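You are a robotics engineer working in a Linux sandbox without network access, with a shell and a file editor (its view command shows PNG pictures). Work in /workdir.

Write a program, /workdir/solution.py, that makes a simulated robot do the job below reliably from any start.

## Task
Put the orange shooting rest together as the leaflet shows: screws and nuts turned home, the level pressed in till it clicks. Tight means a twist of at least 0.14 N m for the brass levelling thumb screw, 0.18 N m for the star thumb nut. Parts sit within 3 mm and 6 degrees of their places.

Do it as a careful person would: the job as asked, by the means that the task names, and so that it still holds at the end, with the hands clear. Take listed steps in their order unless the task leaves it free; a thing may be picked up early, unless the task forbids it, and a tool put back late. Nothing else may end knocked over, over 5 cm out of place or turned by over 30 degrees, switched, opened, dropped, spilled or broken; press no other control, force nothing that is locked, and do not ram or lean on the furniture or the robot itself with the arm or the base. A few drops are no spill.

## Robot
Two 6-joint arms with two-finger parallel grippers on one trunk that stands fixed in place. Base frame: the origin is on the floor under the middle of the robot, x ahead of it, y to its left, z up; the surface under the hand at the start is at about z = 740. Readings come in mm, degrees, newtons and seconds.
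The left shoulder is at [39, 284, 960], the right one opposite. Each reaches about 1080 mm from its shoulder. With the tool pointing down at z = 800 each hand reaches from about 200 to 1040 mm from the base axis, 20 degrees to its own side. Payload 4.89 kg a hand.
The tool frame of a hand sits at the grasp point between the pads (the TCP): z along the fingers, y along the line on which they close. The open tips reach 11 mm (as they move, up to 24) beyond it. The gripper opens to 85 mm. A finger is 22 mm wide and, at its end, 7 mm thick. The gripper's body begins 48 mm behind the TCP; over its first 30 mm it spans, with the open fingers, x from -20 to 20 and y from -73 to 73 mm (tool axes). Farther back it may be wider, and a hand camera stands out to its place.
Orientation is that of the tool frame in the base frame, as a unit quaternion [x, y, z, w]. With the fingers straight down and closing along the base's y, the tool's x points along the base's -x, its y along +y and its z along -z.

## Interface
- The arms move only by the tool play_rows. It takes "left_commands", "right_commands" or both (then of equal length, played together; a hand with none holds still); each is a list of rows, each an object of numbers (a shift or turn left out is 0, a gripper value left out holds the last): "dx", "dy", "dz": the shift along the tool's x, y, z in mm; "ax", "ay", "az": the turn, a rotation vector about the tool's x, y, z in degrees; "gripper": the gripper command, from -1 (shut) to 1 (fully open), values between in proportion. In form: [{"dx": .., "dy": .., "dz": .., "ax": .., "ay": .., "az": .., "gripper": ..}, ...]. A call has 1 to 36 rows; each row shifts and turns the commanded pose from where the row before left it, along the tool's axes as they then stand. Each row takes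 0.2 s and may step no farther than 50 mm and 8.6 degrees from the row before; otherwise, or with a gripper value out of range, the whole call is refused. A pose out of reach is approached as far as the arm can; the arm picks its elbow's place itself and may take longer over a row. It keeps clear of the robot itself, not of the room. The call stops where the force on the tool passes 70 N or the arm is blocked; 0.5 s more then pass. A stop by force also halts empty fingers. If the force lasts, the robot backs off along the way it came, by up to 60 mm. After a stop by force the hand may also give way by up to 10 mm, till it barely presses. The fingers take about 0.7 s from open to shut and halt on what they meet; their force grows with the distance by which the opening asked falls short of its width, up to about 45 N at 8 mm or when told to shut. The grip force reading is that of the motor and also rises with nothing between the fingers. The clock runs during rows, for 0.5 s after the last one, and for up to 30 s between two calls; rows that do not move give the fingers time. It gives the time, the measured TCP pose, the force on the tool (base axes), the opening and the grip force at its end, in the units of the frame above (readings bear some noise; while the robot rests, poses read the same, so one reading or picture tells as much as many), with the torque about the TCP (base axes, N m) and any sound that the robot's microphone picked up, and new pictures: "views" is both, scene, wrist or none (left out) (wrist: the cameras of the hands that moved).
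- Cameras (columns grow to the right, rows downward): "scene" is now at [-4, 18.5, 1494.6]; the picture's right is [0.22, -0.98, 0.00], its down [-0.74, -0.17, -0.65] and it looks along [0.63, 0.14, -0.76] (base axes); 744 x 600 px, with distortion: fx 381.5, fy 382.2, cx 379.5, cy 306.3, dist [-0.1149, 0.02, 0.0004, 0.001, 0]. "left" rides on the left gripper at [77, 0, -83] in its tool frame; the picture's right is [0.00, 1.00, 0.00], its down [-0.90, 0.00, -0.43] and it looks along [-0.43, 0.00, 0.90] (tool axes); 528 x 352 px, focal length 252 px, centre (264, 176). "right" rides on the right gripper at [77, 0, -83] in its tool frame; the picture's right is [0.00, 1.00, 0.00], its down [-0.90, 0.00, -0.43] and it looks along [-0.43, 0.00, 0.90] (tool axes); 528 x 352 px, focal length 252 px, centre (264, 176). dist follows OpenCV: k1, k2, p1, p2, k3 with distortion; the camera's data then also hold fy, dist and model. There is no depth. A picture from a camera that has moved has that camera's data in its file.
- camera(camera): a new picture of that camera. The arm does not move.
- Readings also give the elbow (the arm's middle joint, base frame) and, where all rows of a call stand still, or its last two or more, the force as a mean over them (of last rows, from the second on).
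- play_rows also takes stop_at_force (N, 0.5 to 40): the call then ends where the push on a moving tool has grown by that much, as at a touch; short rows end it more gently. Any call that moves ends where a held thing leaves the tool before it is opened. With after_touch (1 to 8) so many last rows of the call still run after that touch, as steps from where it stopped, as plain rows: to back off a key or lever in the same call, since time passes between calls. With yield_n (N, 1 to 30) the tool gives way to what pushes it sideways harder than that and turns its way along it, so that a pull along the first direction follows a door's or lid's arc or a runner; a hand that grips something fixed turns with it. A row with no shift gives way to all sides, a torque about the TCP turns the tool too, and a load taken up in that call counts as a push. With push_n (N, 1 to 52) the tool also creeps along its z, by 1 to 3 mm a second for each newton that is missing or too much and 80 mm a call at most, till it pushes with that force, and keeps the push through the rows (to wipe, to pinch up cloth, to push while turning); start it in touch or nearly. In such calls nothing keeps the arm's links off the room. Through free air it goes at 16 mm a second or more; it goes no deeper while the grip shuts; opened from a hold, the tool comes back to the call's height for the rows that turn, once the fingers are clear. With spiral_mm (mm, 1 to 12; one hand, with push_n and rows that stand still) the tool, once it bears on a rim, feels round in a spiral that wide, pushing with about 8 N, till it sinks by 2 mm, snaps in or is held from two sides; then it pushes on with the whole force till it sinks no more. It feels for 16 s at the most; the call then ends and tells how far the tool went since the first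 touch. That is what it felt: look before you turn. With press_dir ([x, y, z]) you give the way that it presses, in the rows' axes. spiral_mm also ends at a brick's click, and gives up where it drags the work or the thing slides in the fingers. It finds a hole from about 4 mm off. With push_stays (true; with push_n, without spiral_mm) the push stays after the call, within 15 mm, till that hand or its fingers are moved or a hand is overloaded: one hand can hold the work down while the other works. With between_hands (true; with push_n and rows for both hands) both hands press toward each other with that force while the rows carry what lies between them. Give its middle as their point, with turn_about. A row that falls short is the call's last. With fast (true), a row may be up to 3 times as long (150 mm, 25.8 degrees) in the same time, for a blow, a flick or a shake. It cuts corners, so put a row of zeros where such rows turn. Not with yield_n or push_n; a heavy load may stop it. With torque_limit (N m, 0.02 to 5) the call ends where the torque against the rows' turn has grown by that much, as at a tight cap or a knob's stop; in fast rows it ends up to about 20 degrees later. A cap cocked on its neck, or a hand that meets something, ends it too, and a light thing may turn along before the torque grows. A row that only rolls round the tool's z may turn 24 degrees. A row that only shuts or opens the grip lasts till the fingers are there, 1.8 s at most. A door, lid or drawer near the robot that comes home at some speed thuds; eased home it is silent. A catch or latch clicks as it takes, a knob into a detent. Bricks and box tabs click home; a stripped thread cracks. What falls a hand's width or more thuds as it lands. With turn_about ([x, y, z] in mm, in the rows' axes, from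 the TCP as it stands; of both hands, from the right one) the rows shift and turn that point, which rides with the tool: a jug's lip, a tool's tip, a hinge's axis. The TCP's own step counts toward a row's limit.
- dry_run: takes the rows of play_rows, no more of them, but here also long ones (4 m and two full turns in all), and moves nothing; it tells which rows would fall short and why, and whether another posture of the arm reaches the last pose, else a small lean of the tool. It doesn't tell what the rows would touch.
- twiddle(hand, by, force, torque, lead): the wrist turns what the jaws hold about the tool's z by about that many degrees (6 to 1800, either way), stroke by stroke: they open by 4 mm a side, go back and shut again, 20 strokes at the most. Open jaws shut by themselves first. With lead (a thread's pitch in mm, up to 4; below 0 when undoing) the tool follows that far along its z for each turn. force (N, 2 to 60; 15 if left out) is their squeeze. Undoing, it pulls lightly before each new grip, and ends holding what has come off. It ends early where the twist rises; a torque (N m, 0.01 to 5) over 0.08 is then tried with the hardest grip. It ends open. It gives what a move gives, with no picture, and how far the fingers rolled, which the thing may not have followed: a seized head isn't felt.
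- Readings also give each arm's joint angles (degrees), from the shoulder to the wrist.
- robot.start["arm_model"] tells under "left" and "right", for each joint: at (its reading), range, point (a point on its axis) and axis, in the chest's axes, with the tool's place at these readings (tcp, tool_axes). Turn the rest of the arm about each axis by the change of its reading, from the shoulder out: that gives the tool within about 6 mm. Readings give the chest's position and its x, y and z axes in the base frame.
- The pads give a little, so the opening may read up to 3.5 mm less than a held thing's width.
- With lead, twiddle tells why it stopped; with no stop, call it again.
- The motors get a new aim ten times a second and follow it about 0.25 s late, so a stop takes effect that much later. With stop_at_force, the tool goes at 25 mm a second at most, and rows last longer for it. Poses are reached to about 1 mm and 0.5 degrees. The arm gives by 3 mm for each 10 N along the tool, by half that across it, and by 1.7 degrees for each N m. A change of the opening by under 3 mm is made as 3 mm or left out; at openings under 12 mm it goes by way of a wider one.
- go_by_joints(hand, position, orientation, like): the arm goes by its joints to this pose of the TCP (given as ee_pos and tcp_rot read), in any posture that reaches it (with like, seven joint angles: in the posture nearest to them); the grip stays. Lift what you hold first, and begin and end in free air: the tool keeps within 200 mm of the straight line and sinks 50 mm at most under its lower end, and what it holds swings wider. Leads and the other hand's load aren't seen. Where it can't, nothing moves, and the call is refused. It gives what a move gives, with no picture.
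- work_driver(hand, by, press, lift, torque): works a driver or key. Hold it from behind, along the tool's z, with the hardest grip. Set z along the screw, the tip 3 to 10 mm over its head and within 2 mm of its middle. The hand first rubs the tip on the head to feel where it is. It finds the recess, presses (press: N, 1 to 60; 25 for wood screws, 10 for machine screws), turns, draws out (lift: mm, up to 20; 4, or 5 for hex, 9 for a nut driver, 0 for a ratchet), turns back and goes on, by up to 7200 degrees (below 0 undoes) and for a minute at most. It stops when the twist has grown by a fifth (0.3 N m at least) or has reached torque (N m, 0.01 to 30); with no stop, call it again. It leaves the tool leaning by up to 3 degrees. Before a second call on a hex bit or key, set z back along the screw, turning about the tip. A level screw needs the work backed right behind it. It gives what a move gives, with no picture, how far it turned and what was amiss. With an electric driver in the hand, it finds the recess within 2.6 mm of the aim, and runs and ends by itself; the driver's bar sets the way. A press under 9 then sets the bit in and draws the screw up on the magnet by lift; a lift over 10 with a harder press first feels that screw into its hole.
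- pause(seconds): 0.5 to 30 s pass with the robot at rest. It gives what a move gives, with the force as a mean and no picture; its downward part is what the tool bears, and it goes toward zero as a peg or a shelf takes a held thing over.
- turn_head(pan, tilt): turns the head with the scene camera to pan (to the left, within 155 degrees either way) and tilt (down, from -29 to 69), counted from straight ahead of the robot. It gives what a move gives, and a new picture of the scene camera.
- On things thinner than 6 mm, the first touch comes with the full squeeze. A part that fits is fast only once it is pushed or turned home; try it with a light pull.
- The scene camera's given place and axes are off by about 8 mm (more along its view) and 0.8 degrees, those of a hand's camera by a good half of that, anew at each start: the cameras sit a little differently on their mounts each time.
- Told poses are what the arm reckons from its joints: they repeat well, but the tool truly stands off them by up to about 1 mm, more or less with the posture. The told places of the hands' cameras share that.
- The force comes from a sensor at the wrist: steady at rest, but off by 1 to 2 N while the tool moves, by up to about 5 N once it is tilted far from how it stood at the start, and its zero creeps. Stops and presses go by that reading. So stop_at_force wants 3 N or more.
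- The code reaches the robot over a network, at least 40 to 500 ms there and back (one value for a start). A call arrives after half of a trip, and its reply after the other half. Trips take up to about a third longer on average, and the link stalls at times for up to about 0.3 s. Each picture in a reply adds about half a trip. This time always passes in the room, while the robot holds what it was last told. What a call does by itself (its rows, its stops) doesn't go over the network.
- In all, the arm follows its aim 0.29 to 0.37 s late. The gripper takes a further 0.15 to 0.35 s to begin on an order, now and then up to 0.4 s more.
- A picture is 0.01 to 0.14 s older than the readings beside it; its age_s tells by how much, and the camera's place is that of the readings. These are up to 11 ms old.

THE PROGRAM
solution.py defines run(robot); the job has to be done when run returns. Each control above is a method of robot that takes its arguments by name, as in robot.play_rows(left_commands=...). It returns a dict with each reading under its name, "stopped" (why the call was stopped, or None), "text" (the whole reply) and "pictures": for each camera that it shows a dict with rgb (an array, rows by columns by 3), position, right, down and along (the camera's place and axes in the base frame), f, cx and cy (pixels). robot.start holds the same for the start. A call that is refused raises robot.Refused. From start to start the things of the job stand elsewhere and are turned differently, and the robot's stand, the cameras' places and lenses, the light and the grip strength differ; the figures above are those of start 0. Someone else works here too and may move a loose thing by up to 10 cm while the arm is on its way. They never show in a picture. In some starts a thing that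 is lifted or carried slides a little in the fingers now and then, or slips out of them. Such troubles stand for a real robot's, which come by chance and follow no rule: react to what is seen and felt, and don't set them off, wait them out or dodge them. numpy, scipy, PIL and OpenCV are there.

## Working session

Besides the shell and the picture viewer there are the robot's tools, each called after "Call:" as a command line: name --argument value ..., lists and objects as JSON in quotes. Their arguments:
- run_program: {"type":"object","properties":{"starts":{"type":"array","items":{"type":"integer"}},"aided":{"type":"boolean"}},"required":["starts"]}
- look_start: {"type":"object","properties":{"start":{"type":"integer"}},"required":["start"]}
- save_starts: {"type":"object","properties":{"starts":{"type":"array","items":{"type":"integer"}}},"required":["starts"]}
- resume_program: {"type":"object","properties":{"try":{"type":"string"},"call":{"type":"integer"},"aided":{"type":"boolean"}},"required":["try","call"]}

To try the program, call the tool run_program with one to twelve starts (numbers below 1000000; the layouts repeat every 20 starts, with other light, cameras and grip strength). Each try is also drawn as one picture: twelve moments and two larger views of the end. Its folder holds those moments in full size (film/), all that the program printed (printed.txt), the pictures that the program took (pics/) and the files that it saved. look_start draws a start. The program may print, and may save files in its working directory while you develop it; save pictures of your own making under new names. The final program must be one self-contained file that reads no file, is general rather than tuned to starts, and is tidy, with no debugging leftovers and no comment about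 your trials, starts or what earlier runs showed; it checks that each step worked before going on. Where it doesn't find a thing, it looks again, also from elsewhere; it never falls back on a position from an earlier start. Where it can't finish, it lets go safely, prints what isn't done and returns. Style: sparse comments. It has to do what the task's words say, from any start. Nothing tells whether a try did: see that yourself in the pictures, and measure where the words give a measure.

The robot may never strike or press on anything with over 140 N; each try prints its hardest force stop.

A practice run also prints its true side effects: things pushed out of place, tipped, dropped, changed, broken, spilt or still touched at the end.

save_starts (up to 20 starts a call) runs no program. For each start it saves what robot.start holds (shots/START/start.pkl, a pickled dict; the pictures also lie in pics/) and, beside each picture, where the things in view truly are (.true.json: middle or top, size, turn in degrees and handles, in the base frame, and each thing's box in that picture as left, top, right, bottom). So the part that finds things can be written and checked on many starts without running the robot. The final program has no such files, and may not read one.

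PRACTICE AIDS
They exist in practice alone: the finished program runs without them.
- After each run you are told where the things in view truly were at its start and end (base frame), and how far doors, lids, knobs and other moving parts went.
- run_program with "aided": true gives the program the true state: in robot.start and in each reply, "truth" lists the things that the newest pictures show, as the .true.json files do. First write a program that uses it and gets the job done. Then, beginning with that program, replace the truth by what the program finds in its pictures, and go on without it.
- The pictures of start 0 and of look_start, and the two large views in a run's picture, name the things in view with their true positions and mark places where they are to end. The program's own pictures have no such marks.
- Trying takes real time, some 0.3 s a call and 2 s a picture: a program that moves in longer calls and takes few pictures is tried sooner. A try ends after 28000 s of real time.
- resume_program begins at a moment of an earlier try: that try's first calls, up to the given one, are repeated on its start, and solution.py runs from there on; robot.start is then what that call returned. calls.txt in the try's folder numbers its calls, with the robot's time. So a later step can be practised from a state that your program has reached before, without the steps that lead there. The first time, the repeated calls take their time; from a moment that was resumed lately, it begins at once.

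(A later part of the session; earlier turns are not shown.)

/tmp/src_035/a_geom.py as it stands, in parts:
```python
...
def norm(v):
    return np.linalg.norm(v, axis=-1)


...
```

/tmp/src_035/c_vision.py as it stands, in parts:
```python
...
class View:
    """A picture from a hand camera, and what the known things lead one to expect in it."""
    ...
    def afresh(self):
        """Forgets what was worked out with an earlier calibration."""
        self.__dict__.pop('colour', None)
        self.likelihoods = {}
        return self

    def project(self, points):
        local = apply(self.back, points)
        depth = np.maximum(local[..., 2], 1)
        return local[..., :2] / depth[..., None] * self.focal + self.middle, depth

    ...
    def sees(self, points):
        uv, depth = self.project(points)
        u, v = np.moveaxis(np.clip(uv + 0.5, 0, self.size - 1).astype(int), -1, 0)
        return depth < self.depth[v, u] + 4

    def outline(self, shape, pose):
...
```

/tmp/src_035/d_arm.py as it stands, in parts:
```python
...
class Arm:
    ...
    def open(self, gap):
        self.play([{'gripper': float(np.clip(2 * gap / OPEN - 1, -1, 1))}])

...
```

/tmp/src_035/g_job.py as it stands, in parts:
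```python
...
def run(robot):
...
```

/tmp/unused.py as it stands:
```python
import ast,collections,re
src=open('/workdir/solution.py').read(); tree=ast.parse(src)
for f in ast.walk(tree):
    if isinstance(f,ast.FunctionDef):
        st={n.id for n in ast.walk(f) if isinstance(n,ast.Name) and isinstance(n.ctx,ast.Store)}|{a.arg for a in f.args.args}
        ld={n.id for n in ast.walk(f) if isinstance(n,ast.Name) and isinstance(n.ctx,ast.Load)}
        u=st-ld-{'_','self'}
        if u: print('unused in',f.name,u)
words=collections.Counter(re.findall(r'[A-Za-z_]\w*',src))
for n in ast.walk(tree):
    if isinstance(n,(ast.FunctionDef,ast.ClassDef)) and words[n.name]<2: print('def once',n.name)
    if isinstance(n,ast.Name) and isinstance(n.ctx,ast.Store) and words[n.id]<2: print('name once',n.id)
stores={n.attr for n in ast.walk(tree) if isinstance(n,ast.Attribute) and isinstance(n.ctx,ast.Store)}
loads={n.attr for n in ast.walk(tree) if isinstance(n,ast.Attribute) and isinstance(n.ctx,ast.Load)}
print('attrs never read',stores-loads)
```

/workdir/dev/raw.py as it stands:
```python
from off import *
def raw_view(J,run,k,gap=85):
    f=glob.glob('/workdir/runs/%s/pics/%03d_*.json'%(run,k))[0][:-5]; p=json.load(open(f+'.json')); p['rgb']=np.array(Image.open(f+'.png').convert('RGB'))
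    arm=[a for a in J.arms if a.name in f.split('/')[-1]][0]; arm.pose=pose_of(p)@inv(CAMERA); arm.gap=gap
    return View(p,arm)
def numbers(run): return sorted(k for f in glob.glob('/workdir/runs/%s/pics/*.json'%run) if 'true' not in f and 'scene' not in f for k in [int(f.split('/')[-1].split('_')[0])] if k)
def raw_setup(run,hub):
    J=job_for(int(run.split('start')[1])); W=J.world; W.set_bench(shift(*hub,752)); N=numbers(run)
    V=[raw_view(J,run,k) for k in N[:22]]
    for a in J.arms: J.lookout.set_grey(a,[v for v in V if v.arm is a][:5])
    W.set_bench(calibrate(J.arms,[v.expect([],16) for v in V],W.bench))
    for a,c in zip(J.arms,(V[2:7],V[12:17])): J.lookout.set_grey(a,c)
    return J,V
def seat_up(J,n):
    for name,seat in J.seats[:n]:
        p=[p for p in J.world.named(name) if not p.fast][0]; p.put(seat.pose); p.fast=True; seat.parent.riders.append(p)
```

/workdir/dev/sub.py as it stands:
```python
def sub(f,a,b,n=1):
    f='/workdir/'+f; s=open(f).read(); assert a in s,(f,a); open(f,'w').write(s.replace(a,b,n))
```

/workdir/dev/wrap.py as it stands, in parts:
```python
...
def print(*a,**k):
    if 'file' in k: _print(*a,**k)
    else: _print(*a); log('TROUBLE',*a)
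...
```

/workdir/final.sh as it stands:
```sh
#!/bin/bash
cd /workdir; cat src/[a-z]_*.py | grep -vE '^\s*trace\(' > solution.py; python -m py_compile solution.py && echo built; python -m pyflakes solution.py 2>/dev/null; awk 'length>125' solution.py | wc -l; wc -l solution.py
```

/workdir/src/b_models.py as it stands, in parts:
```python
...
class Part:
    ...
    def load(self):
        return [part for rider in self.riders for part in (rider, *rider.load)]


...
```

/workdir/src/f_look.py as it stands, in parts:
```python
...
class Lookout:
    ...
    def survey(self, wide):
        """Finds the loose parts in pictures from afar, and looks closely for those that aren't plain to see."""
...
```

View /workdir/pics/a.png

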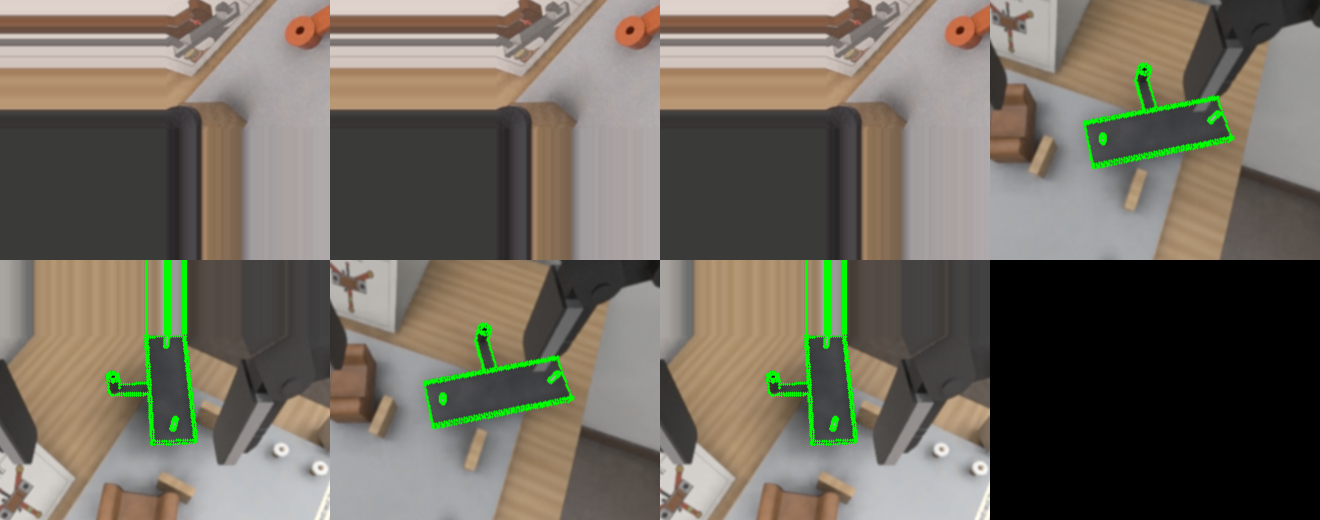

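```bash
cd /workdir && cat > /tmp/e4.py <<'EOF'
import sys; sys.path.insert(0,'dev')
from sub import sub
sub('src/c_vision.py',"        return depth < self.depth[v, u] + 4\n","        return (depth > 20) & (depth < self.depth[v, u] + 4)\n")
EOF
python /tmp/e4.py; cd dev; cat > g9.py <<'EOF'
from raw import *
from multiprocessing import Pool
HUB={}
for d in sorted(glob.glob('/workdir/runs/03[0-4]*/ck')):
    f=sorted(glob.glob(d+'/0*.pkl'))
    if f and 'start215' not in d: HUB[int(d.split('start')[1].split('/')[0])%20]=pickle.load(open(f[0],'rb'))['bench'][:2,3]
for d in sorted(glob.glob('/workdir/runs/02[67]*/ck')):
    HUB.setdefault(int(d.split('start')[1].split('/')[0])%20,pickle.load(open(sorted(glob.glob(d+'/0*.pkl'))[0],'rb'))['bench'][:2,3])
new=View.sees
def old(self,points):
    uv,depth=self.project(points); u,v=np.moveaxis(np.clip(uv+0.5,0,self.size-1).astype(int),-1,0); return depth<self.depth[v,u]+4
def one(run):
    out=[run]
    for sees in (old,new):
        View.sees=sees
        J,V=raw_setup(run,HUB[int(run.split('start')[1])%20]); W=J.world; L=J.lookout
        if [v.arm.name[0] for v in V]!=['l']*12+['r']*10: return run+' skip'
        doubt=[]; L.find=lambda p,w=(),unmoved=0: doubt.append(p.name+('?' if p.pose is not None else '!'))
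        L.survey([v.afresh() for v in V[:2]+V[6:12]+V[16:22]])
        out.append((' '.join(doubt),[None if p.pose is None else p.centre for p in W.parts]))
    diff=[p.name for p,a,b in zip(W.parts,out[1][1],out[2][1]) if a is not None and b is not None and min(norm(a-c) for q,c in zip(W.parts,out[2][1]) if q.name==p.name and c is not None)>6]
    return '%s old[%s] new[%s] moved%s'%(run,out[1][0],out[2][0],diff)
runs=[os.path.basename(d) for d in sorted(glob.glob('/workdir/runs/03[245]_*'))]
with Pool(2) as p:
    for r in p.imap(one,runs): print(r,flush=True)
EOF
time python g9.py
```

```text
032_start200 old[] new[] moved[]
032_start209 old[] new[] moved[]
032_start213 old[] new[] moved[]
032_start214 old[nut? jaw?] new[nut? jaw?] moved[]
032_start215 old[screw?] new[] moved[]
032_start216 old[jaw?] new[jaw?] moved[]
032_start217 old[column?] new[] moved['column']
032_start219 old[nut?] new[nut?] moved[]
034_start200 old[] new[] moved[]
034_start301 old[nut?] new[nut?] moved[]
034_start302 old[] new[] moved[]
034_start305 old[column?] new[column?] moved[]
034_start310 old[] new[] moved[]
034_start312 old[nut?] new[nut?] moved[]
034_start315 old[] new[] moved[]
034_start318 old[] new[] moved[]
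035_start403 old[] new[] moved[]
035_start404 old[nut! nut! level!] new[] moved['cradle']
035_start406 old[] new[] moved[]
035_start407 old[] new[] moved[]
035_start408 old[nut?] new[nut?] moved[]
035_start411 old[nut?] new[nut?] moved[]
035_start415 old[] new[] moved[]
035_start417 old[] new[] moved[]
real	6m27.342s
user	12m28.282s
sys	0m2.460s
```

```bash
cd /workdir && for d in runs/034_* runs/031_*; do echo "== $d $(grep -c 'study' $d/log.txt) studies; $(grep -c ' drag ' $d/log.txt) drags; $(grep -c BLOCKED $d/log.txt) blocked"; grep "study" $d/log.txt | awk '{k=$7+0; for(i=1;i<=NF;i++) if($i=="anew") a=$(i+2)+0; if(k<0.42 && a<0.42) printf "%s:%s(%.2f) ",$1,$4,(k>a?k:a)} END{print ""}' | cut -c1-330; done
```

```text
== runs/034_start200 38 studies; 0 drags; 0 blocked
278:column(-0.25) 
== runs/034_start301 40 studies; 0 drags; 2 blocked
652:bag(-0.18) 
== runs/034_start302 37 studies; 0 drags; 0 blocked

== runs/034_start305 36 studies; 0 drags; 0 blocked

== runs/034_start310 39 studies; 0 drags; 0 blocked
223:screw(0.25) 
== runs/034_start312 41 studies; 0 drags; 1 blocked

== runs/034_start315 59 studies; 1 drags; 0 blocked
305:column(-0.20) 459:jaw(0.05) 463:jaw(-0.21) 473:jaw(0.24) 475:jaw(0.15) 479:jaw(0.06) 483:jaw(-0.04) 522:jaw(0.22) 524:jaw(0.20) 540:jaw(-0.17) 550:jaw(0.31) 552:jaw(0.31) 556:jaw(0.16) 558:jaw(0.03) 771:nut(-0.60) 
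== runs/034_start318 36 studies; 0 drags; 0 blocked
342:jaw(0.38) 
== runs/031_start140 39 studies; 0 drags; 0 blocked

== runs/031_start141 41 studies; 0 drags; 2 blocked
494:jaw(0.27) 
== runs/031_start142 39 studies; 0 drags; 0 blocked
383:jaw(0.41) 520:nut(0.40) 567:nut(0.36) 569:nut(0.41) 
== runs/031_start143 38 studies; 0 drags; 1 blocked
417:jaw(0.41) 
== runs/031_start144 38 studies; 0 drags; 0 blocked

== runs/031_start145 37 studies; 0 drags; 0 blocked

== runs/031_start147 36 studies; 0 drags; 1 blocked

== runs/031_start148 39 studies; 0 drags; 0 blocked
```

```bash
cd /workdir && awk '$1>=405 && $1<=700' runs/034_start315/log.txt | grep -v "    \. " | grep -v " guide " | sed -E 's/ +/ /g' | cut -c1-170 | head -60; cat dev/dbg.py | head -12
```

```text
407 1398 reach jaw q 0.88 [ 0.5 -0.5 -0. ] 
414 1419 TROUBLE A setback: the jaw slipped out of the fingers.
455 1502 missing jaw
459 1518 study jaw kept -252 -0.27 [-26.7 19.2 109.5] tilt 87 yaw -65 | anew 26 0.05 [-4. 1.6 53.1] tilt 14 yaw 120 
463 1526 study jaw kept -405 -0.35 [ -35.9 -256.5 11.4] tilt 21 yaw 124 | anew -142 -0.21 [ -38.8 -232.4 16.9] tilt 89 yaw -102 
473 1559 study jaw kept -167 -0.14 [ 8.8 -25.9 143.1] tilt 44 yaw -33 | anew 220 0.24 [ 24.1 -31.4 157.8] tilt 91 yaw 166 
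475 1563 study jaw kept -230 -0.12 [ 7.3 -26.4 144.9] tilt 44 yaw -34 | anew 216 0.15 [ 24.2 -31.5 157.5] tilt 92 yaw -151 
479 1569 study jaw kept -73 -0.08 [ -4.2 -6.3 153.4] tilt 45 yaw -54 | anew 59 0.06 [ 4.5 7.4 151. ] tilt 26 yaw -86 
483 1575 study jaw kept -421 -0.37 [ 10.6 23.3 151.1] tilt 21 yaw -71 | anew -50 -0.04 [ -9. 15. 124.5] tilt 15 yaw 1 
522 1669 study jaw kept -9 -0.01 [-27.7 31.7 126.7] tilt 87 yaw 88 | anew 121 0.22 [ -1.8 46.8 128.6] tilt 92 yaw 178 
524 1673 study jaw kept -29 -0.03 [-27.7 31.8 126.8] tilt 87 yaw 87 | anew 167 0.20 [ -1.7 47.2 128.6] tilt 91 yaw 179 
529 1690 study jaw kept 501 0.52 [ 3.4 -287.9 25.2] tilt 90 yaw 177 | anew 525 0.55 [ 3.3 -288.2 25.3] tilt 91 yaw 177 
529 1690 drag jaw right [-97. 26. 0.] 0.0
540 1721 study jaw kept -240 -0.32 [ -91.3 -260.8 24.9] tilt 90 yaw 177 | anew -113 -0.17 [ -84.5 -264.7 7.2] tilt 25 yaw 180 
550 1744 study jaw kept -88 -0.14 [ -9.2 -51.1 103.9] tilt 19 yaw -158 | anew 100 0.31 [ -0.7 -55.1 98. ] tilt 17 yaw -180 
552 1748 study jaw kept -189 -0.20 [-10.1 -51.2 104.7] tilt 19 yaw -158 | anew 122 0.31 [ -1.6 -53.8 97.7] tilt 15 yaw 180 
556 1754 study jaw kept -449 -0.33 [ 10.8 -29.2 133.4] tilt 12 yaw -37 | anew 156 0.16 [ 38.7 -42.5 137.7] tilt 1 yaw 179 
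558 1758 study jaw kept -891 -0.40 [ 11.2 -28.7 133.4] tilt 12 yaw -38 | anew 54 0.03 [ 44.1 -44.5 142. ] tilt 14 yaw 180 
562 1766 study jaw kept 523 0.44 [ -42.4 -290.4 21.2] tilt 89 yaw 110 | anew 530 0.45 [ -42.4 -290.3 21.1] tilt 89 yaw 110 
562 1766 MOVE jaw right w 50 lean -60 tilt 30>30 from [ -42.4 -290.3 21.5] tilt 90 yaw 107 to [-108. -288. 10.7] tilt 30 yaw 45 
565 1780 reach jaw q 0.53 [-0. 1.6 -0.3] 
573 1801 still jaw q 0.35 [ 0.4 -0.3 0.4] [-0.2 -3. 0.7] 
573 1801 SLID? jaw q 0.61 [-1.1 -0.2 -1.8] [ 0.7 -0.1 0.7] 
576 1805 still jaw q 0.56 [0.2 0.1 0.1] [-0.1 0.6 0.3] 
578 1809 height 1.2 0.0 0.0
585 1819 study jaw kept -224 -0.19 [-107.3 -287. 11.6] tilt 30 yaw 46 | anew 581 0.49 [-109.1 -290.7 0.6] tilt 1 yaw 46 
585 1819 MOVE jaw right w 50 lean 0 tilt 1>1 from [-109.1 -290.7 0.6] tilt 1 yaw 46 to [ -0.9 -66.9 128. ] tilt 1 yaw 89 
588 1826 reach jaw q 0.60 [ 0.3 0.3 -0.7] 
595 1842 TROUBLE A setback: the jaw slipped out of the fingers.
636 1923 missing jaw
640 1935 study jaw kept 824 0.61 [ -80.1 -251.5 0.7] tilt 0 yaw 37 | anew 827 0.61 [ -80.1 -251.5 0.7] tilt 0 yaw 37 
640 1935 MOVE jaw right w 50 lean 0 tilt 0>1 from [ -80.1 -251.5 0.7] tilt 0 yaw 37 to [ -1. -66.8 127.9] tilt 1 yaw 89 
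643 1943 reach jaw q 0.40 [ 0.4 -0.4 0.1] 
655 1969 still jaw q 0.31 [ 0. 0.1 -0. ] [-0.3 2.5 -0.1] 
659 1979 height -1.7 0 20
666 1990 study jaw kept 455 0.44 [ 0.8 -67.4 125.7] tilt 1 yaw 89 | anew 458 0.44 [ 0.7 -67.3 125.8] tilt 1 yaw 89 
666 1990 SEATED jaw [ 0.8 -67.4 125.7] tilt 1 yaw 89 misfit 2.2 0.6 [ 0.3 -0.8 -2.1] 
666 1990 === checkpoint step 10 call 666 pics 195 cpu 142 rss 443
670 1999 study washer kept 240 0.73 [ -79.6 -385.1 12.6] tilt 1 yaw -0 | anew 243 0.73 [ -79.6 -385.1 12.6] tilt 3 yaw -106 
670 1999 MOVE washer right w 20 lean 0 tilt 1>1 from [ -79.6 -385.1 12.6] tilt 1 yaw 0 to [ 1.9 68.3 128.2] tilt 1 yaw -91 
673 2004 reach washer q 0.75 [ 0.2 0.3 -0. ] 
682 2028 still washer q 0.20 [0.2 0.1 0.1] [-0. -0.1 0. ] 
682 2028 SLID? washer q 0.44 [-0. 0.2 -0.4] [-0.3 6. 0. ] 
685 2032 still washer q 0.30 [0.3 0.2 0.2] [-0.1 -0.1 0. ] 
689 2042 height 2.2 5.6 16.6
696 2062 study washer kept 159 0.61 [ 1.8 68.7 130.6] tilt 0 yaw -0 | anew 161 0.61 [ 1.9 68.5 130.5] tilt 2 yaw 167 
696 2062 SEATED washer [ 1.8 68.7 130.6] tilt 0 yaw 0 misfit 0.5 0.9 [0.4 0.4 0.1] 
696 2062 === checkpoint step 11 call 696 pics 202 cpu 145 rss 443
import sys,glob,cv2,numpy as np,re
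run,pat=sys.argv[1:3]; a,b=(int(sys.argv[3]),int(sys.argv[4])) if len(sys.argv)>3 else (0,99999)
fs=[f for f in sorted(glob.glob('/workdir/runs/%s*/dbg/*.jpg'%run)) if re.search(pat,f.split('/')[-1]) and a<=int(f.split('/')[-1][:4])<=b][:int(sys.argv[5]) if len(sys.argv)>5 else 16]
ims=[cv2.imread(f) for f in fs]; c=min(4,len(ims))
while len(ims)%c: ims.append(ims[0]*0)
cv2.imwrite('/workdir/pics/a.png',np.vstack([np.hstack(ims[i:i+c]) for i in range(0,len(ims),c)])); print(len(fs))
```

```bash
cd /workdir && grep -h SEATED runs/03[014]_*/log.txt | sed -E 's/ +/ /g' | awk '{n=$4; for(i=1;i<=NF;i++) if($i=="misfit") m=$(i+1); if(n!="screw"&&n!="nut"){c[n]++; s[n]+=m; if(m>x[n])x[n]=m; if(m>1.8) b[n]++}} END{for(n in c) printf "%s n=%d mean %.2f max %.1f >1.8: %d\n",n,c[n],s[n]/c[n],x[n],b[n]}'; grep SEATED runs/03[014]_*/log.txt | sed -E 's/ +/ /g' | awk '{n=$4; for(i=1;i<=NF;i++) if($i=="misfit") m=$(i+1); if(n!="screw"&&n!="nut"&&m>1.8) print}' | cut -c6-150; awk '$1>=330 && $1<=460' runs/034_start315/log.txt | grep -E "SEATED|guide|MOVE" | sed -E 's/ +/ /g' | cut -c1-150;  awk '$1>=595 && $1<=666' runs/034_start315/log.txt | grep -E "guide"
```

```text
column n=24 mean 0.78 max 1.1 >1.8: 0
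bag n=24 mean 1.32 max 2.6 >1.8: 6
cradle n=24 mean 0.75 max 1.3 >1.8: 0
washer n=48 mean 0.67 max 1.5 >1.8: 0
wheel n=24 mean 0.66 max 1.1 >1.8: 0
level n=24 mean 0.51 max 1.0 >1.8: 0
jaw n=48 mean 1.09 max 2.2 >1.8: 1
ring n=24 mean 0.74 max 1.1 >1.8: 0
pin n=24 mean 1.05 max 2.4 >1.8: 2
030_start116/log.txt:646 2290 SEATED bag [ 2.5 -0.5 127.3] tilt 1 yaw 88 misfit 1.9 1.1 [-0.8 -1.9 1. ] 
030_start131/log.txt:634 2345 SEATED bag [ 1.5 -0.3 127.6] tilt 1 yaw 89 misfit 1.9 1.5 [-1.1 -1.8 1.1] 
030_start132/log.txt:667 2222 SEATED pin [ 76.7 -1.9 125. ] tilt 0 yaw 0 misfit 2.3 0.8 [ 1.2 -0.1 -1.1] 
031_start140/log.txt:810 2628 SEATED bag [ -0.6 1.3 127.9] tilt 1 yaw 90 misfit 2.3 1.4 [0.4 1.6 1.8] 
031_start144/log.txt:659 2060 SEATED bag [ -1.7 1.9 127.9] tilt 1 yaw -89 misfit 2.0 0.5 [1.8 0.9 0.9] 
031_start147/log.txt:626 2101 SEATED pin [ 76.9 0.1 125.3] tilt 1 yaw -0 misfit 2.4 0.6 [ 0.6 -0.2 -2.1] 
034_start301/log.txt:690 2195 SEATED bag [ -1.4 -1.4 128.1] tilt 1 yaw 88 misfit 2.6 1.4 [-1.7 1.2 1.9] 
034_start310/log.txt:711 2186 SEATED bag [ -1.9 -0.3 127.8] tilt 0 yaw 88 misfit 1.9 0.7 [0.1 1.1 1.7] 
034_start315/log.txt:666 1990 SEATED jaw [ 0.8 -67.4 125.7] tilt 1 yaw 89 misfit 2.2 0.6 [ 0.3 -0.8 -2.1] 
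338 1226 guide [-0.2 -0. -0.1] [0. 0.1 0. ] 
338 1226 SEATED column [ 0.7 0.6 24.7] tilt 0 yaw -2 misfit 0.7 1.7 [ 0.7 -0.1 0.6] 
343 1242 MOVE cradle right w 57 lean 0 tilt 4>0 from [ 108. -302.3 1.2] tilt 4 yaw -104 to [ 0.3 0.8 88.4] tilt 0 yaw -2 
357 1278 guide [ 0.1 -0.1 -0.1] [ 0. -0. 0.1] 
370 1301 guide [ 0.3 -0.1 -0.5] [ 0. -0. -0.] 
370 1301 SEATED cradle [ 1.9 0.6 87.1] tilt 1 yaw -1 misfit 1.3 0.8 [ 1.3 -0. -0.6] 
374 1310 MOVE jaw right w 50 lean 0 tilt 18>1 from [-204.2 -230.3 -4.1] tilt 18 yaw 57 to [ 2.8 68.5 125.2] tilt 1 yaw -91 
387 1343 guide [-0.3 0.1 0.4] [-0. -0.1 -0.2] 
387 1343 guide [-0.3 0.1 0.3] [-0. -0. 0.1] 
398 1375 guide [-0.8 0.4 0.4] [-0.1 -0.1 0.5] 
398 1375 guide [-0.3 0.3 -0.8] [-1. 0.7 -0.1] 
398 1375 SEATED jaw [ 1.8 68.4 125. ] tilt 2 yaw -91 misfit 1.3 0.7 [ 1. 0.7 -0.5] 
404 1390 MOVE jaw right w 50 lean -30 tilt 4>29 from [-186.6 -433.2 -2.2] tilt 26 yaw 176 to [ -0.8 -66.5 128.2] tilt 1 yaw 89 
421 1431 guide [ 0.4 -0.3 -0.1] [ 0. -0. -0.4] q 0.65
602 1852 guide [-0.1  0.1 -0.1] [ 0. -0. -0.] q 0.65
655 1969 guide [ 0.3  0.6 -0.1] [-0.   0.   0.2] 
655 1969 guide [ 0.3 -0.2  0.8] [-0.4  0.4  0.3] 
666 1990 guide [ 0.2 -1.  -0.8] [ 0.1  0.1 -0.4] 
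666 1990 guide [ 0.2 -0.2 -0.1] [0.1 0.3 0.2] 
```

```bash
cd /workdir && grep -h "MOVE bag" runs/03[014]_*/log.txt | sed -E 's/.*from \[([^]]*)\].*/\1/' | awk '{printf "%s ",$3} END{print ""}'; grep -h "SEATED bag" runs/03[014]_*/log.txt | sed -E 's/.*misfit ([0-9.]+) [0-9.]+ \[([^]]*)\].*/\1 \2/' | awk '{printf "%s(%s) ",$4,$1} END{print ""}'; for f in runs/03[014]_*/log.txt; do awk '/checkpoint step 14/{p=1} /checkpoint step 15/{p=0} p&&$3=="height"{printf "%s ",$4} END{printf "| "}' $f; done; echo;  grep -h "SEATED pin" runs/03[014]_*/log.txt | sed -E 's/.*misfit ([0-9.]+) [0-9.]+ \[([^]]*)\].*/\1 \2/' | awk '{printf "%s(%s) ",$4,$1} END{print ""}'
```

```text
0.1 0.8 1.5 0.6 1. 0.9 1.2 1.2 1.4 0.9 0.6 0.5 1. 1.4 1.1 1.2 2.2 0.9 0.8 0.8 1. 0.8 1.4 1. 1.7 0.9 1. 1.4 
0.8(1.0) 1.(1.9) 0.4(0.5) 0.1(0.3) 0.1(0.4) 0.8(1.5) 1.1(1.9) 1.2(1.2) 1.8(2.3) 1.2(1.3) 0.4(0.8) -0.4(0.7) 0.9(2.0) 0.3(1.0) 0.6(1.1) 0.9(1.6) 0.8(0.9) 1.9(2.6) 0.8(1.4) 1.3(1.7) 1.7(1.9) 0.9(1.1) 0.2(1.2) 1.2(1.4) 
1.3 1.0 | 4.2 4.1 4.0 3.5 -12.0 | 0.5 0.3 | 0.5 0.0 | 0.3 0.1 | 0.8 0.5 | 5.1 4.9 4.8 4.7 4.3 | 1.2 -1.0 | 6.0 5.7 5.6 5.6 5.5 | -0.4 -0.6 | -0.2 -0.9 | 1.3 0.7 | 0.6 0.3 | 0.7 0.5 | 1.1 0.4 | 1.2 0.7 | 0.5 0.1 | 2.3 1.2 | 1.9 0.4 | 0.3 -0.0 | 0.8 0.5 | 1.2 -0.3 | 5.8 4.4 3.9 3.7 -3.3 | 1.1 0.8 | 
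-0.3(0.9) 0.1(0.7) 0.2(0.5) 1.(1.1) 0.3(0.4) -0.8(1.1) 0.1(1.1) -1.1(2.3) 1.(1.4) -0.7(1.1) 0.7(0.7) -0.7(1.4) -0.4(1.0) -0.(0.3) -2.1(2.4) 0.6(0.7) -0.2(0.7) 0.3(1.0) 0.6(0.6) 1.1(1.4) 1.4(1.5) -0.2(1.0) -0.(0.7) 0.8(1.3) 
```

```bash
cd /workdir && ./final.sh && md5sum solution.py && python /tmp/unused.py; diff /tmp/final_035.py solution.py; cp solution.py /tmp/final_036.py; cp -r src /tmp/src_036
```

```text
built
0
2122 solution.py
13f443197e9293e31319d0eb6e628ca5  solution.py
def once run
attrs never read set()
357,358c357,358
< SURROUNDINGS = [slab([(137, TABLE), (340, TABLE), (310, 260), (294, 260)], -290, 290, None),
<                 box(-180, 130, 438, 1400, TABLE, 2, None), box(-110, 130, 505, 1400, TABLE, 110, None),
---
> LEAFLET = slab([(137, TABLE), (340, TABLE), (310, 260), (294, 260)], -290, 290, None)
> SURROUNDINGS = [box(-180, 130, 438, 1400, TABLE, 2, None), box(-110, 130, 505, 1400, TABLE, 110, None),
550c550
<         self.bench, self.fixed = pose, moved([TOP, BOARD, MAT] + POSTS + SURROUNDINGS, pose)
---
>         self.bench, self.fixed = pose, moved([TOP, BOARD, MAT] + POSTS + SURROUNDINGS + [LEAFLET], pose)
714c714
<         return depth < self.depth[v, u] + 4
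---
>         return (depth > 20) & (depth < self.depth[v, u] + 4)
1586c1586,1587
<         sunk = np.any([clearance(points, [s], 2) < (-4 if s.tone else -14) for s in self.world.fixed], 0)
---
>         *bounds, leaflet = self.world.fixed
>         sunk = (clearance(points, bounds, 2) < -4) | (clearance(points, [leaflet], 2) < -10)
```

Call:
run_program --starts '[500,504,505,509,513,514,516,519]'

```text
start 500: the program ran to its end; ended at 2336 s after 732 calls; force stops 0; side effects: none; picture: runs/036_start500/film.png
truly, at the start (base frame, mm): brass thrust ring middle [630.0, 335.0, 764.0], turned -90.0 degrees; height wheel middle [640.0, 455.0, 767.0], turned -90.0 degrees; square column middle [744.0, 309.0, 803.0], turned 143.0 degrees; black bag cradle middle [734.0, -224.0, 779.0], turned 10.0 degrees; red tipped stop pin middle [760.0, 465.0, 798.0], turned -90.0 degrees; steel side jaw middle [464.0, -57.0, 759.0], turned -30.0 degrees; white nylon washer middle [595.0, -265.0, 765.0], turned -90.0 degrees; steel side jaw middle [477.0, -159.0, 762.0], turned -18.0 degrees; white nylon washer middle [540.0, -265.0, 765.0], turned -90.0 degrees; leather sand bag middle [725.0, -60.0, 780.0], turned 0.0 degrees; brass levelling thumb screw middle [459.0, 470.0, 751.0], turned 143.0 degrees; brass levelling thumb screw middle [455.0, 525.0, 751.0], turned -21.0 degrees; brass levelling thumb screw middle [438.0, 156.0, 755.0], turned -124.0 degrees; round spirit level middle [480.0, 225.0, 749.0], turned 88.0 degrees; star thumb nut middle [470.0, 352.0, 756.0], turned -28.0 degrees; star thumb nut middle [478.0, 3.0, 756.0], turned 58.0 degrees
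truly, at the end (base frame, mm): brass thrust ring middle [675.0, 120.0, 810.0], turned -106.0 degrees; height wheel middle [675.0, 110.0, 819.0], turned -90.0 degrees; square column middle [675.0, 120.0, 823.0], turned 89.0 degrees; black bag cradle middle [702.0, 120.0, 869.0], turned -91.0 degrees; red tipped stop pin middle [750.0, 119.0, 918.0], turned -120.0 degrees; steel side jaw middle [675.0, 55.0, 892.0], turned -91.0 degrees; white nylon washer middle [675.0, 188.0, 883.0], turned 2.0 degrees; steel side jaw middle [676.0, 185.0, 892.0], turned 89.0 degrees; leather sand bag middle [675.0, 120.0, 906.0], turned -90.0 degrees; brass levelling thumb screw middle [738.0, 12.0, 777.0], turned -146.0 degrees; brass levelling thumb screw middle [550.0, 120.0, 777.0], turned -70.0 degrees; brass levelling thumb screw middle [737.0, 229.0, 777.0], turned -160.0 degrees; round spirit level middle [600.0, 120.0, 798.0], turned 72.0 degrees; star thumb nut middle [674.0, 52.0, 901.0], turned -68.0 degrees; star thumb nut middle [676.0, 188.0, 901.0], turned 48.0 degrees; patch tin middle [565.0, 740.0, 767.0], turned -90.0 degrees
A setback: the washer cannot be put there as it is held.
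The shooting rest is put together.

start 504: the program ran to its end; ended at 2423 s after 772 calls; force stops 0; side effects: none; picture: runs/036_start504/film.png
truly, at the start (base frame, mm): brass thrust ring middle [780.0, 185.0, 764.0], turned -90.0 degrees; height wheel middle [790.0, 305.0, 767.0], turned -90.0 degrees; square column middle [900.0, 190.0, 803.0], turned -90.0 degrees; black bag cradle middle [944.0, -398.0, 781.0], turned -58.0 degrees; red tipped stop pin middle [910.0, 315.0, 798.0], turned -90.0 degrees; steel side jaw middle [610.0, -33.0, 754.0], turned 93.0 degrees; white nylon washer middle [745.0, -415.0, 765.0], turned -90.0 degrees; steel side jaw middle [677.0, -481.0, 762.0], turned -157.0 degrees; white nylon washer middle [690.0, -415.0, 765.0], turned -90.0 degrees; leather sand bag middle [869.0, -235.0, 780.0], turned 21.0 degrees; brass levelling thumb screw middle [649.0, 351.0, 767.0], turned 86.0 degrees; brass levelling thumb screw middle [610.0, 252.0, 751.0], turned 95.0 degrees; brass levelling thumb screw middle [662.0, 130.0, 767.0], turned 77.0 degrees; round spirit level middle [592.0, 185.0, 749.0], turned -99.0 degrees; star thumb nut middle [697.0, -187.0, 768.0], turned 73.0 degrees; star thumb nut middle [585.0, 129.0, 756.0], turned -161.0 degrees
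truly, at the end (base frame, mm): brass thrust ring middle [824.0, -29.0, 810.0], turned -105.0 degrees; height wheel middle [824.0, -39.0, 819.0], turned -91.0 degrees; square column middle [824.0, -29.0, 823.0], turned -90.0 degrees; black bag cradle middle [852.0, -30.0, 869.0], turned -90.0 degrees; red tipped stop pin middle [901.0, -30.0, 918.0], turned -107.0 degrees; steel side jaw middle [824.0, -95.0, 892.0], turned -90.0 degrees; white nylon washer middle [825.0, 38.0, 883.0], turned 7.0 degrees; steel side jaw middle [825.0, 35.0, 892.0], turned 90.0 degrees; leather sand bag middle [825.0, -30.0, 906.0], turned 90.0 degrees; brass levelling thumb screw middle [699.0, -29.0, 777.0], turned 158.0 degrees; brass levelling thumb screw middle [887.0, 79.0, 777.0], turned 170.0 degrees; brass levelling thumb screw middle [886.0, -138.0, 777.0], turned -175.0 degrees; round spirit level middle [749.0, -29.0, 798.0], turned -113.0 degrees; star thumb nut middle [825.0, 38.0, 901.0], turned 49.0 degrees; star thumb nut middle [825.0, -98.0, 901.0], turned -127.0 degrees; patch tin middle [715.0, 590.0, 767.0], turned -90.0 degrees
A setback: the washer cannot be put there as it is held.
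The shooting rest is put together.

start 505: the program ran to its end; ended at 2116 s after 627 calls; force stops 0; side effects: none; picture: runs/036_start505/film.png
truly, at the start (base frame, mm): brass thrust ring middle [680.0, 335.0, 764.0], turned -90.0 degrees; height wheel middle [690.0, 455.0, 767.0], turned -90.0 degrees; square column middle [830.0, 262.0, 772.0], turned 51.0 degrees; black bag cradle middle [806.0, -209.0, 782.0], turned -113.0 degrees; red tipped stop pin middle [810.0, 465.0, 798.0], turned -90.0 degrees; steel side jaw middle [537.0, -195.0, 764.0], turned -104.0 degrees; white nylon washer middle [645.0, -265.0, 765.0], turned -90.0 degrees; steel side jaw middle [497.0, -136.0, 754.0], turned -89.0 degrees; white nylon washer middle [590.0, -265.0, 765.0], turned -90.0 degrees; leather sand bag middle [775.0, -60.0, 780.0], turned 0.0 degrees; brass levelling thumb screw middle [503.0, 495.0, 751.0], turned -79.0 degrees; brass levelling thumb screw middle [497.0, 166.0, 751.0], turned 60.0 degrees; brass levelling thumb screw middle [502.0, 285.0, 755.0], turned 45.0 degrees; round spirit level middle [509.0, 188.0, 749.0], turned 30.0 degrees; star thumb nut middle [529.0, 389.0, 756.0], turned 82.0 degrees; star thumb nut middle [480.0, -55.0, 756.0], turned -161.0 degrees
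truly, at the end (base frame, mm): height wheel middle [725.0, 110.0, 819.0], turned -90.0 degrees; square column middle [725.0, 121.0, 823.0], turned -90.0 degrees; black bag cradle middle [752.0, 121.0, 869.0], turned -90.0 degrees; red tipped stop pin middle [801.0, 121.0, 918.0], turned -121.0 degrees; steel side jaw middle [724.0, 56.0, 892.0], turned -90.0 degrees; steel side jaw middle [725.0, 186.0, 892.0], turned 90.0 degrees; leather sand bag middle [725.0, 121.0, 906.0], turned -91.0 degrees; brass levelling thumb screw middle [787.0, 229.0, 777.0], turned -175.0 degrees; brass levelling thumb screw middle [600.0, 121.0, 777.0], turned 94.0 degrees; brass levelling thumb screw middle [787.0, 12.0, 777.0], turned 66.0 degrees; round spirit level middle [650.0, 121.0, 798.0], turned 30.0 degrees; star thumb nut middle [725.0, 189.0, 901.0], turned 48.0 degrees; star thumb nut middle [725.0, 53.0, 901.0], turned -129.0 degrees; patch tin middle [615.0, 740.0, 767.0], turned -90.0 degrees; brass rod guide middle [615.0, 645.0, 767.0], turned -90.0 degrees; yellow spout cap middle [710.0, 665.0, 772.0], turned -90.0 degrees
The shooting rest is put together.

start 509: the program ran to its end; ended at 2227 s after 680 calls; force stops 0; side effects: none; picture: runs/036_start509/film.png
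truly, at the start (base frame, mm): brass thrust ring middle [680.0, 235.0, 764.0], turned -90.0 degrees; height wheel middle [690.0, 355.0, 767.0], turned -90.0 degrees; square column middle [758.0, 213.0, 799.0], turned 163.0 degrees; black bag cradle middle [773.0, -300.0, 787.0], turned -90.0 degrees; red tipped stop pin middle [810.0, 365.0, 798.0], turned -90.0 degrees; steel side jaw middle [528.0, -80.0, 762.0], turned 114.0 degrees; white nylon washer middle [645.0, -365.0, 765.0], turned -90.0 degrees; steel side jaw middle [532.0, -199.0, 762.0], turned -109.0 degrees; white nylon washer middle [590.0, -365.0, 765.0], turned -90.0 degrees; leather sand bag middle [762.0, -161.0, 780.0], turned -23.0 degrees; brass levelling thumb screw middle [504.0, 276.0, 751.0], turned -119.0 degrees; brass levelling thumb screw middle [475.0, 63.0, 751.0], turned -108.0 degrees; brass levelling thumb screw middle [501.0, 430.0, 755.0], turned 114.0 degrees; round spirit level middle [506.0, 41.0, 749.0], turned -83.0 degrees; star thumb nut middle [495.0, -4.0, 756.0], turned -32.0 degrees; star thumb nut middle [482.0, 192.0, 756.0], turned -153.0 degrees
truly, at the end (base frame, mm): height wheel middle [724.0, 9.0, 819.0], turned -91.0 degrees; square column middle [725.0, 20.0, 823.0], turned 179.0 degrees; black bag cradle middle [752.0, 20.0, 869.0], turned -91.0 degrees; red tipped stop pin middle [801.0, 19.0, 918.0], turned -107.0 degrees; steel side jaw middle [726.0, 85.0, 892.0], turned 89.0 degrees; steel side jaw middle [724.0, -45.0, 892.0], turned -91.0 degrees; leather sand bag middle [724.0, 20.0, 906.0], turned 89.0 degrees; brass levelling thumb screw middle [786.0, -89.0, 777.0], turned -143.0 degrees; brass levelling thumb screw middle [788.0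, 128.0, 777.0], turned -171.0 degrees; brass levelling thumb screw middle [600.0, 21.0, 777.0], turned 170.0 degrees; round spirit level middle [650.0, 21.0, 798.0], turned -42.0 degrees; star thumb nut middle [726.0, 88.0, 901.0], turned -26.0 degrees; star thumb nut middle [724.0, -48.0, 901.0], turned 158.0 degrees; patch tin middle [615.0, 640.0, 767.0], turned -90.0 degrees; brass rod guide middle [615.0, 545.0, 767.0], turned -90.0 degrees; red spout cap middle [710.0, 645.0, 772.0], turned -90.0 degrees
The shooting rest is put together.

start 513: the program ran to its end; ended at 2213 s after 622 calls; force stops 0; side effects: none; picture: runs/036_start513/film.png
truly, at the start (base frame, mm): brass thrust ring middle [680.0, 335.0, 764.0], turned -90.0 degrees; height wheel middle [690.0, 455.0, 767.0], turned -90.0 degrees; square column middle [811.0, 289.0, 799.0], turned -104.0 degrees; black bag cradle middle [778.0, -221.0, 784.0], turned 120.0 degrees; red tipped stop pin middle [810.0, 465.0, 798.0], turned -90.0 degrees; steel side jaw middle [520.0, 37.0, 760.0], turned -11.0 degrees; white nylon washer middle [645.0, -265.0, 765.0], turned -90.0 degrees; steel side jaw middle [600.0, -150.0, 766.0], turned 84.0 degrees; white nylon washer middle [590.0, -265.0, 765.0], turned -90.0 degrees; leather sand bag middle [775.0, -60.0, 780.0], turned 0.0 degrees; brass levelling thumb screw middle [509.0, 461.0, 751.0], turned -101.0 degrees; brass levelling thumb screw middle [511.0, 531.0, 751.0], turned 43.0 degrees; brass levelling thumb screw middle [485.0, 216.0, 755.0], turned 161.0 degrees; round spirit level middle [491.0, 334.0, 749.0], turned -19.0 degrees; star thumb nut middle [537.0, 305.0, 756.0], turned -84.0 degrees; star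 thumb nut middle [548.0, 108.0, 768.0], turned -170.0 degrees
truly, at the end (base frame, mm): brass thrust ring middle [724.0, 120.0, 810.0], turned -105.0 degrees; height wheel middle [724.0, 109.0, 819.0], turned -91.0 degrees; square column middle [724.0, 120.0, 823.0], turned -91.0 degrees; black bag cradle middle [752.0, 120.0, 869.0], turned -90.0 degrees; red tipped stop pin middle [800.0, 120.0, 918.0], turned -122.0 degrees; steel side jaw middle [724.0, 185.0, 892.0], turned 90.0 degrees; steel side jaw middle [724.0, 55.0, 892.0], turned -91.0 degrees; leather sand bag middle [725.0, 120.0, 906.0], turned -91.0 degrees; brass levelling thumb screw middle [786.0, 11.0, 777.0], turned -145.0 degrees; brass levelling thumb screw middle [600.0, 121.0, 777.0], turned -56.0 degrees; brass levelling thumb screw middle [788.0, 228.0, 777.0], turned 180.0 degrees; round spirit level middle [650.0, 121.0, 798.0], turned -33.0 degrees; star thumb nut middle [724.0, 52.0, 901.0], turned -130.0 degrees; star thumb nut middle [725.0, 188.0, 901.0], turned -162.0 degrees; patch tin middle [615.0, 740.0, 767.0], turned -90.0 degrees; brass rod guide middle [615.0, 645.0, 767.0], turned -90.0 degrees
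The shooting rest is put together.

start 514: the program ran to its end; ended at 2284 s after 697 calls; force stops 0; side effects: none; picture: runs/036_start514/film.png
truly, at the start (base frame, mm): brass thrust ring middle [730.0, 235.0, 764.0], turned -90.0 degrees; height wheel middle [740.0, 355.0, 767.0], turned -90.0 degrees; square column middle [825.0, 214.0, 803.0], turned -122.0 degrees; black bag cradle middle [857.0, -310.0, 782.0], turned 20.0 degrees; red tipped stop pin middle [860.0, 365.0, 798.0], turned -90.0 degrees; steel side jaw middle [535.0, -43.0, 754.0], turned -58.0 degrees; white nylon washer middle [695.0, -365.0, 765.0], turned -90.0 degrees; steel side jaw middle [690.0, -302.0, 766.0], turned 148.0 degrees; white nylon washer middle [640.0, -365.0, 765.0], turned -90.0 degrees; leather sand bag middle [825.0, -160.0, 780.0], turned 0.0 degrees; brass levelling thumb screw middle [549.0, 449.0, 751.0], turned 114.0 degrees; brass levelling thumb screw middle [578.0, 260.0, 750.0], turned 98.0 degrees; brass levelling thumb screw middle [562.0, 153.0, 755.0], turned 31.0 degrees; round spirit level middle [543.0, 397.0, 749.0], turned 155.0 degrees; star thumb nut middle [605.0, 75.0, 768.0], turned -173.0 degrees; star thumb nut middle [585.0, -211.0, 756.0], turned -123.0 degrees
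truly, at the end (base frame, mm): brass thrust ring middle [767.0, 21.0, 810.0], turned -106.0 degrees; height wheel middle [767.0, 10.0, 819.0], turned -91.0 degrees; square column middle [767.0, 21.0, 823.0], turned -3.0 degrees; black bag cradle middle [795.0, 20.0, 869.0], turned -92.0 degrees; red tipped stop pin middle [843.0, 19.0, 918.0], turned -109.0 degrees; steel side jaw middle [769.0, 86.0, 892.0], turned 87.0 degrees; steel side jaw middle [765.0, -44.0, 892.0], turned -92.0 degrees; leather sand bag middle [768.0, 20.0, 906.0], turned 88.0 degrees; brass levelling thumb screw middle [642.0, 24.0, 777.0], turned -101.0 degrees; brass levelling thumb screw middle [832.0, 128.0, 777.0], turned 78.0 degrees; brass levelling thumb screw middle [827.0, -88.0, 777.0], turned 81.0 degrees; round spirit level middle [692.0, 23.0, 798.0], turned 86.0 degrees; star thumb nut middle [769.0, 89.0, 901.0], turned -164.0 degrees; star thumb nut middle [765.0, -47.0, 901.0], turned 86.0 degrees; patch tin middle [665.0, 640.0, 767.0], turned -90.0 degrees; brass rod guide middle [665.0, 545.0, 767.0], turned -90.0 degrees
The shooting rest is put together.

start 516: the program ran to its end; ended at 2644 s after 833 calls; force stops 0; side effects: none; picture: runs/036_start516/film.png
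truly, at the start (base frame, mm): brass thrust ring middle [730.0, 335.0, 764.0], turned -90.0 degrees; height wheel middle [740.0, 455.0, 767.0], turned -90.0 degrees; square column middle [873.0, 292.0, 799.0], turned -96.0 degrees; black bag cradle middle [793.0, -230.0, 787.0], turned 88.0 degrees; red tipped stop pin middle [860.0, 465.0, 798.0], turned -90.0 degrees; steel side jaw middle [630.0, -102.0, 766.0], turned 31.0 degrees; white nylon washer middle [695.0, -265.0, 765.0], turned -90.0 degrees; steel side jaw middle [596.0, -177.0, 766.0], turned -164.0 degrees; white nylon washer middle [640.0, -265.0, 765.0], turned -90.0 degrees; leather sand bag middle [770.0, -67.0, 780.0], turned -90.0 degrees; brass levelling thumb screw middle [583.0, 410.0, 755.0], turned -146.0 degrees; brass levelling thumb screw middle [544.0, 519.0, 751.0], turned -134.0 degrees; brass levelling thumb screw middle [561.0, 142.0, 755.0], turned 97.0 degrees; round spirit level middle [539.0, 259.0, 749.0], turned 50.0 degrees; star thumb nut middle [532.0, 320.0, 756.0], turned -29.0 degrees; star thumb nut middle [530.0, -19.0, 756.0], turned -173.0 degrees
truly, at the end (base frame, mm): brass thrust ring middle [775.0, 121.0, 810.0], turned -104.0 degrees; height wheel middle [775.0, 111.0, 819.0], turned -90.0 degrees; square column middle [775.0, 121.0, 823.0], turned -90.0 degrees; black bag cradle middle [803.0, 120.0, 869.0], turned -90.0 degrees; red tipped stop pin middle [852.0, 121.0, 918.0], turned -119.0 degrees; steel side jaw middle [776.0, 186.0, 892.0], turned 91.0 degrees; steel side jaw middle [776.0, 56.0, 892.0], turned -90.0 degrees; leather sand bag middle [776.0, 120.0, 906.0], turned 91.0 degrees; brass levelling thumb screw middle [837.0, 12.0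, 777.0], turned 65.0 degrees; brass levelling thumb screw middle [837.0, 229.0, 777.0], turned -129.0 degrees; brass levelling thumb screw middle [650.0, 121.0, 777.0], turned 156.0 degrees; round spirit level middle [700.0, 121.0, 798.0], turned 32.0 degrees; star thumb nut middle [776.0, 52.0, 901.0], turned -59.0 degrees; star thumb nut middle [776.0, 188.0, 901.0], turned -164.0 degrees; patch tin middle [665.0, 740.0, 767.0], turned -90.0 degrees; brass rod guide middle [665.0, 645.0, 767.0], turned -90.0 degrees
A setback: the wheel slipped out of the fingers.
A setback: the washer cannot be put there as it is held.
A setback: the nut slipped out of the fingers.
The shooting rest is put together.

start 519: the program ran to its end; ended at 2197 s after 628 calls; force stops 0; side effects: none; picture: runs/036_start519/film.png
truly, at the start (base frame, mm): brass thrust ring middle [580.0, 335.0, 764.0], turned -90.0 degrees; height wheel middle [590.0, 455.0, 767.0], turned -90.0 degrees; square column middle [678.0, 300.0, 799.0], turned -80.0 degrees; black bag cradle middle [722.0, -213.0, 781.0], turned 58.0 degrees; red tipped stop pin middle [710.0, 465.0, 798.0], turned -90.0 degrees; steel side jaw middle [408.0, -192.0, 754.0], turned 19.0 degrees; white nylon washer middle [545.0, -265.0, 765.0], turned -90.0 degrees; steel side jaw middle [471.0, -177.0, 766.0], turned -169.0 degrees; white nylon washer middle [490.0, -265.0, 765.0], turned -90.0 degrees; leather sand bag middle [675.0, -60.0, 780.0], turned 0.0 degrees; brass levelling thumb screw middle [463.0, 347.0, 767.0], turned 7.0 degrees; brass levelling thumb screw middle [527.0, 325.0, 767.0], turned 35.0 degrees; brass levelling thumb screw middle [410.0, 269.0, 751.0], turned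 3.0 degrees; round spirit level middle [418.0, 216.0, 749.0], turned -10.0 degrees; star thumb nut middle [547.0, -41.0, 768.0], turned 151.0 degrees; star thumb nut middle [419.0, -40.0, 756.0], turned -86.0 degrees
truly, at the end (base frame, mm): brass thrust ring middle [625.0, 120.0, 810.0], turned -106.0 degrees; height wheel middle [626.0, 109.0, 819.0], turned -91.0 degrees; square column middle [625.0, 120.0, 823.0], turned -91.0 degrees; black bag cradle middle [653.0, 120.0, 869.0], turned -91.0 degrees; red tipped stop pin middle [701.0, 119.0, 918.0], turned -121.0 degrees; steel side jaw middle [623.0, 55.0, 892.0], turned -91.0 degrees; steel side jaw middle [627.0, 185.0, 892.0], turned 89.0 degrees; white nylon washer middle [623.0, 53.0, 883.0], turned -2.0 degrees; leather sand bag middle [625.0, 120.0, 906.0], turned -91.0 degrees; brass levelling thumb screw middle [688.0, 228.0, 777.0], turned -162.0 degrees; brass levelling thumb screw middle [500.0, 121.0, 777.0], turned 83.0 degrees; brass levelling thumb screw middle [687.0, 12.0, 777.0], turned 154.0 degrees; round spirit level middle [550.0, 120.0, 798.0], turned -9.0 degrees; star thumb nut middle [624.0, 53.0, 901.0], turned 154.0 degrees; star thumb nut middle [626.0, 189.0, 901.0], turned -98.0 degrees; patch tin middle [515.0, 740.0, 767.0], turned -90.0 degrees
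The shooting rest is put together.
```

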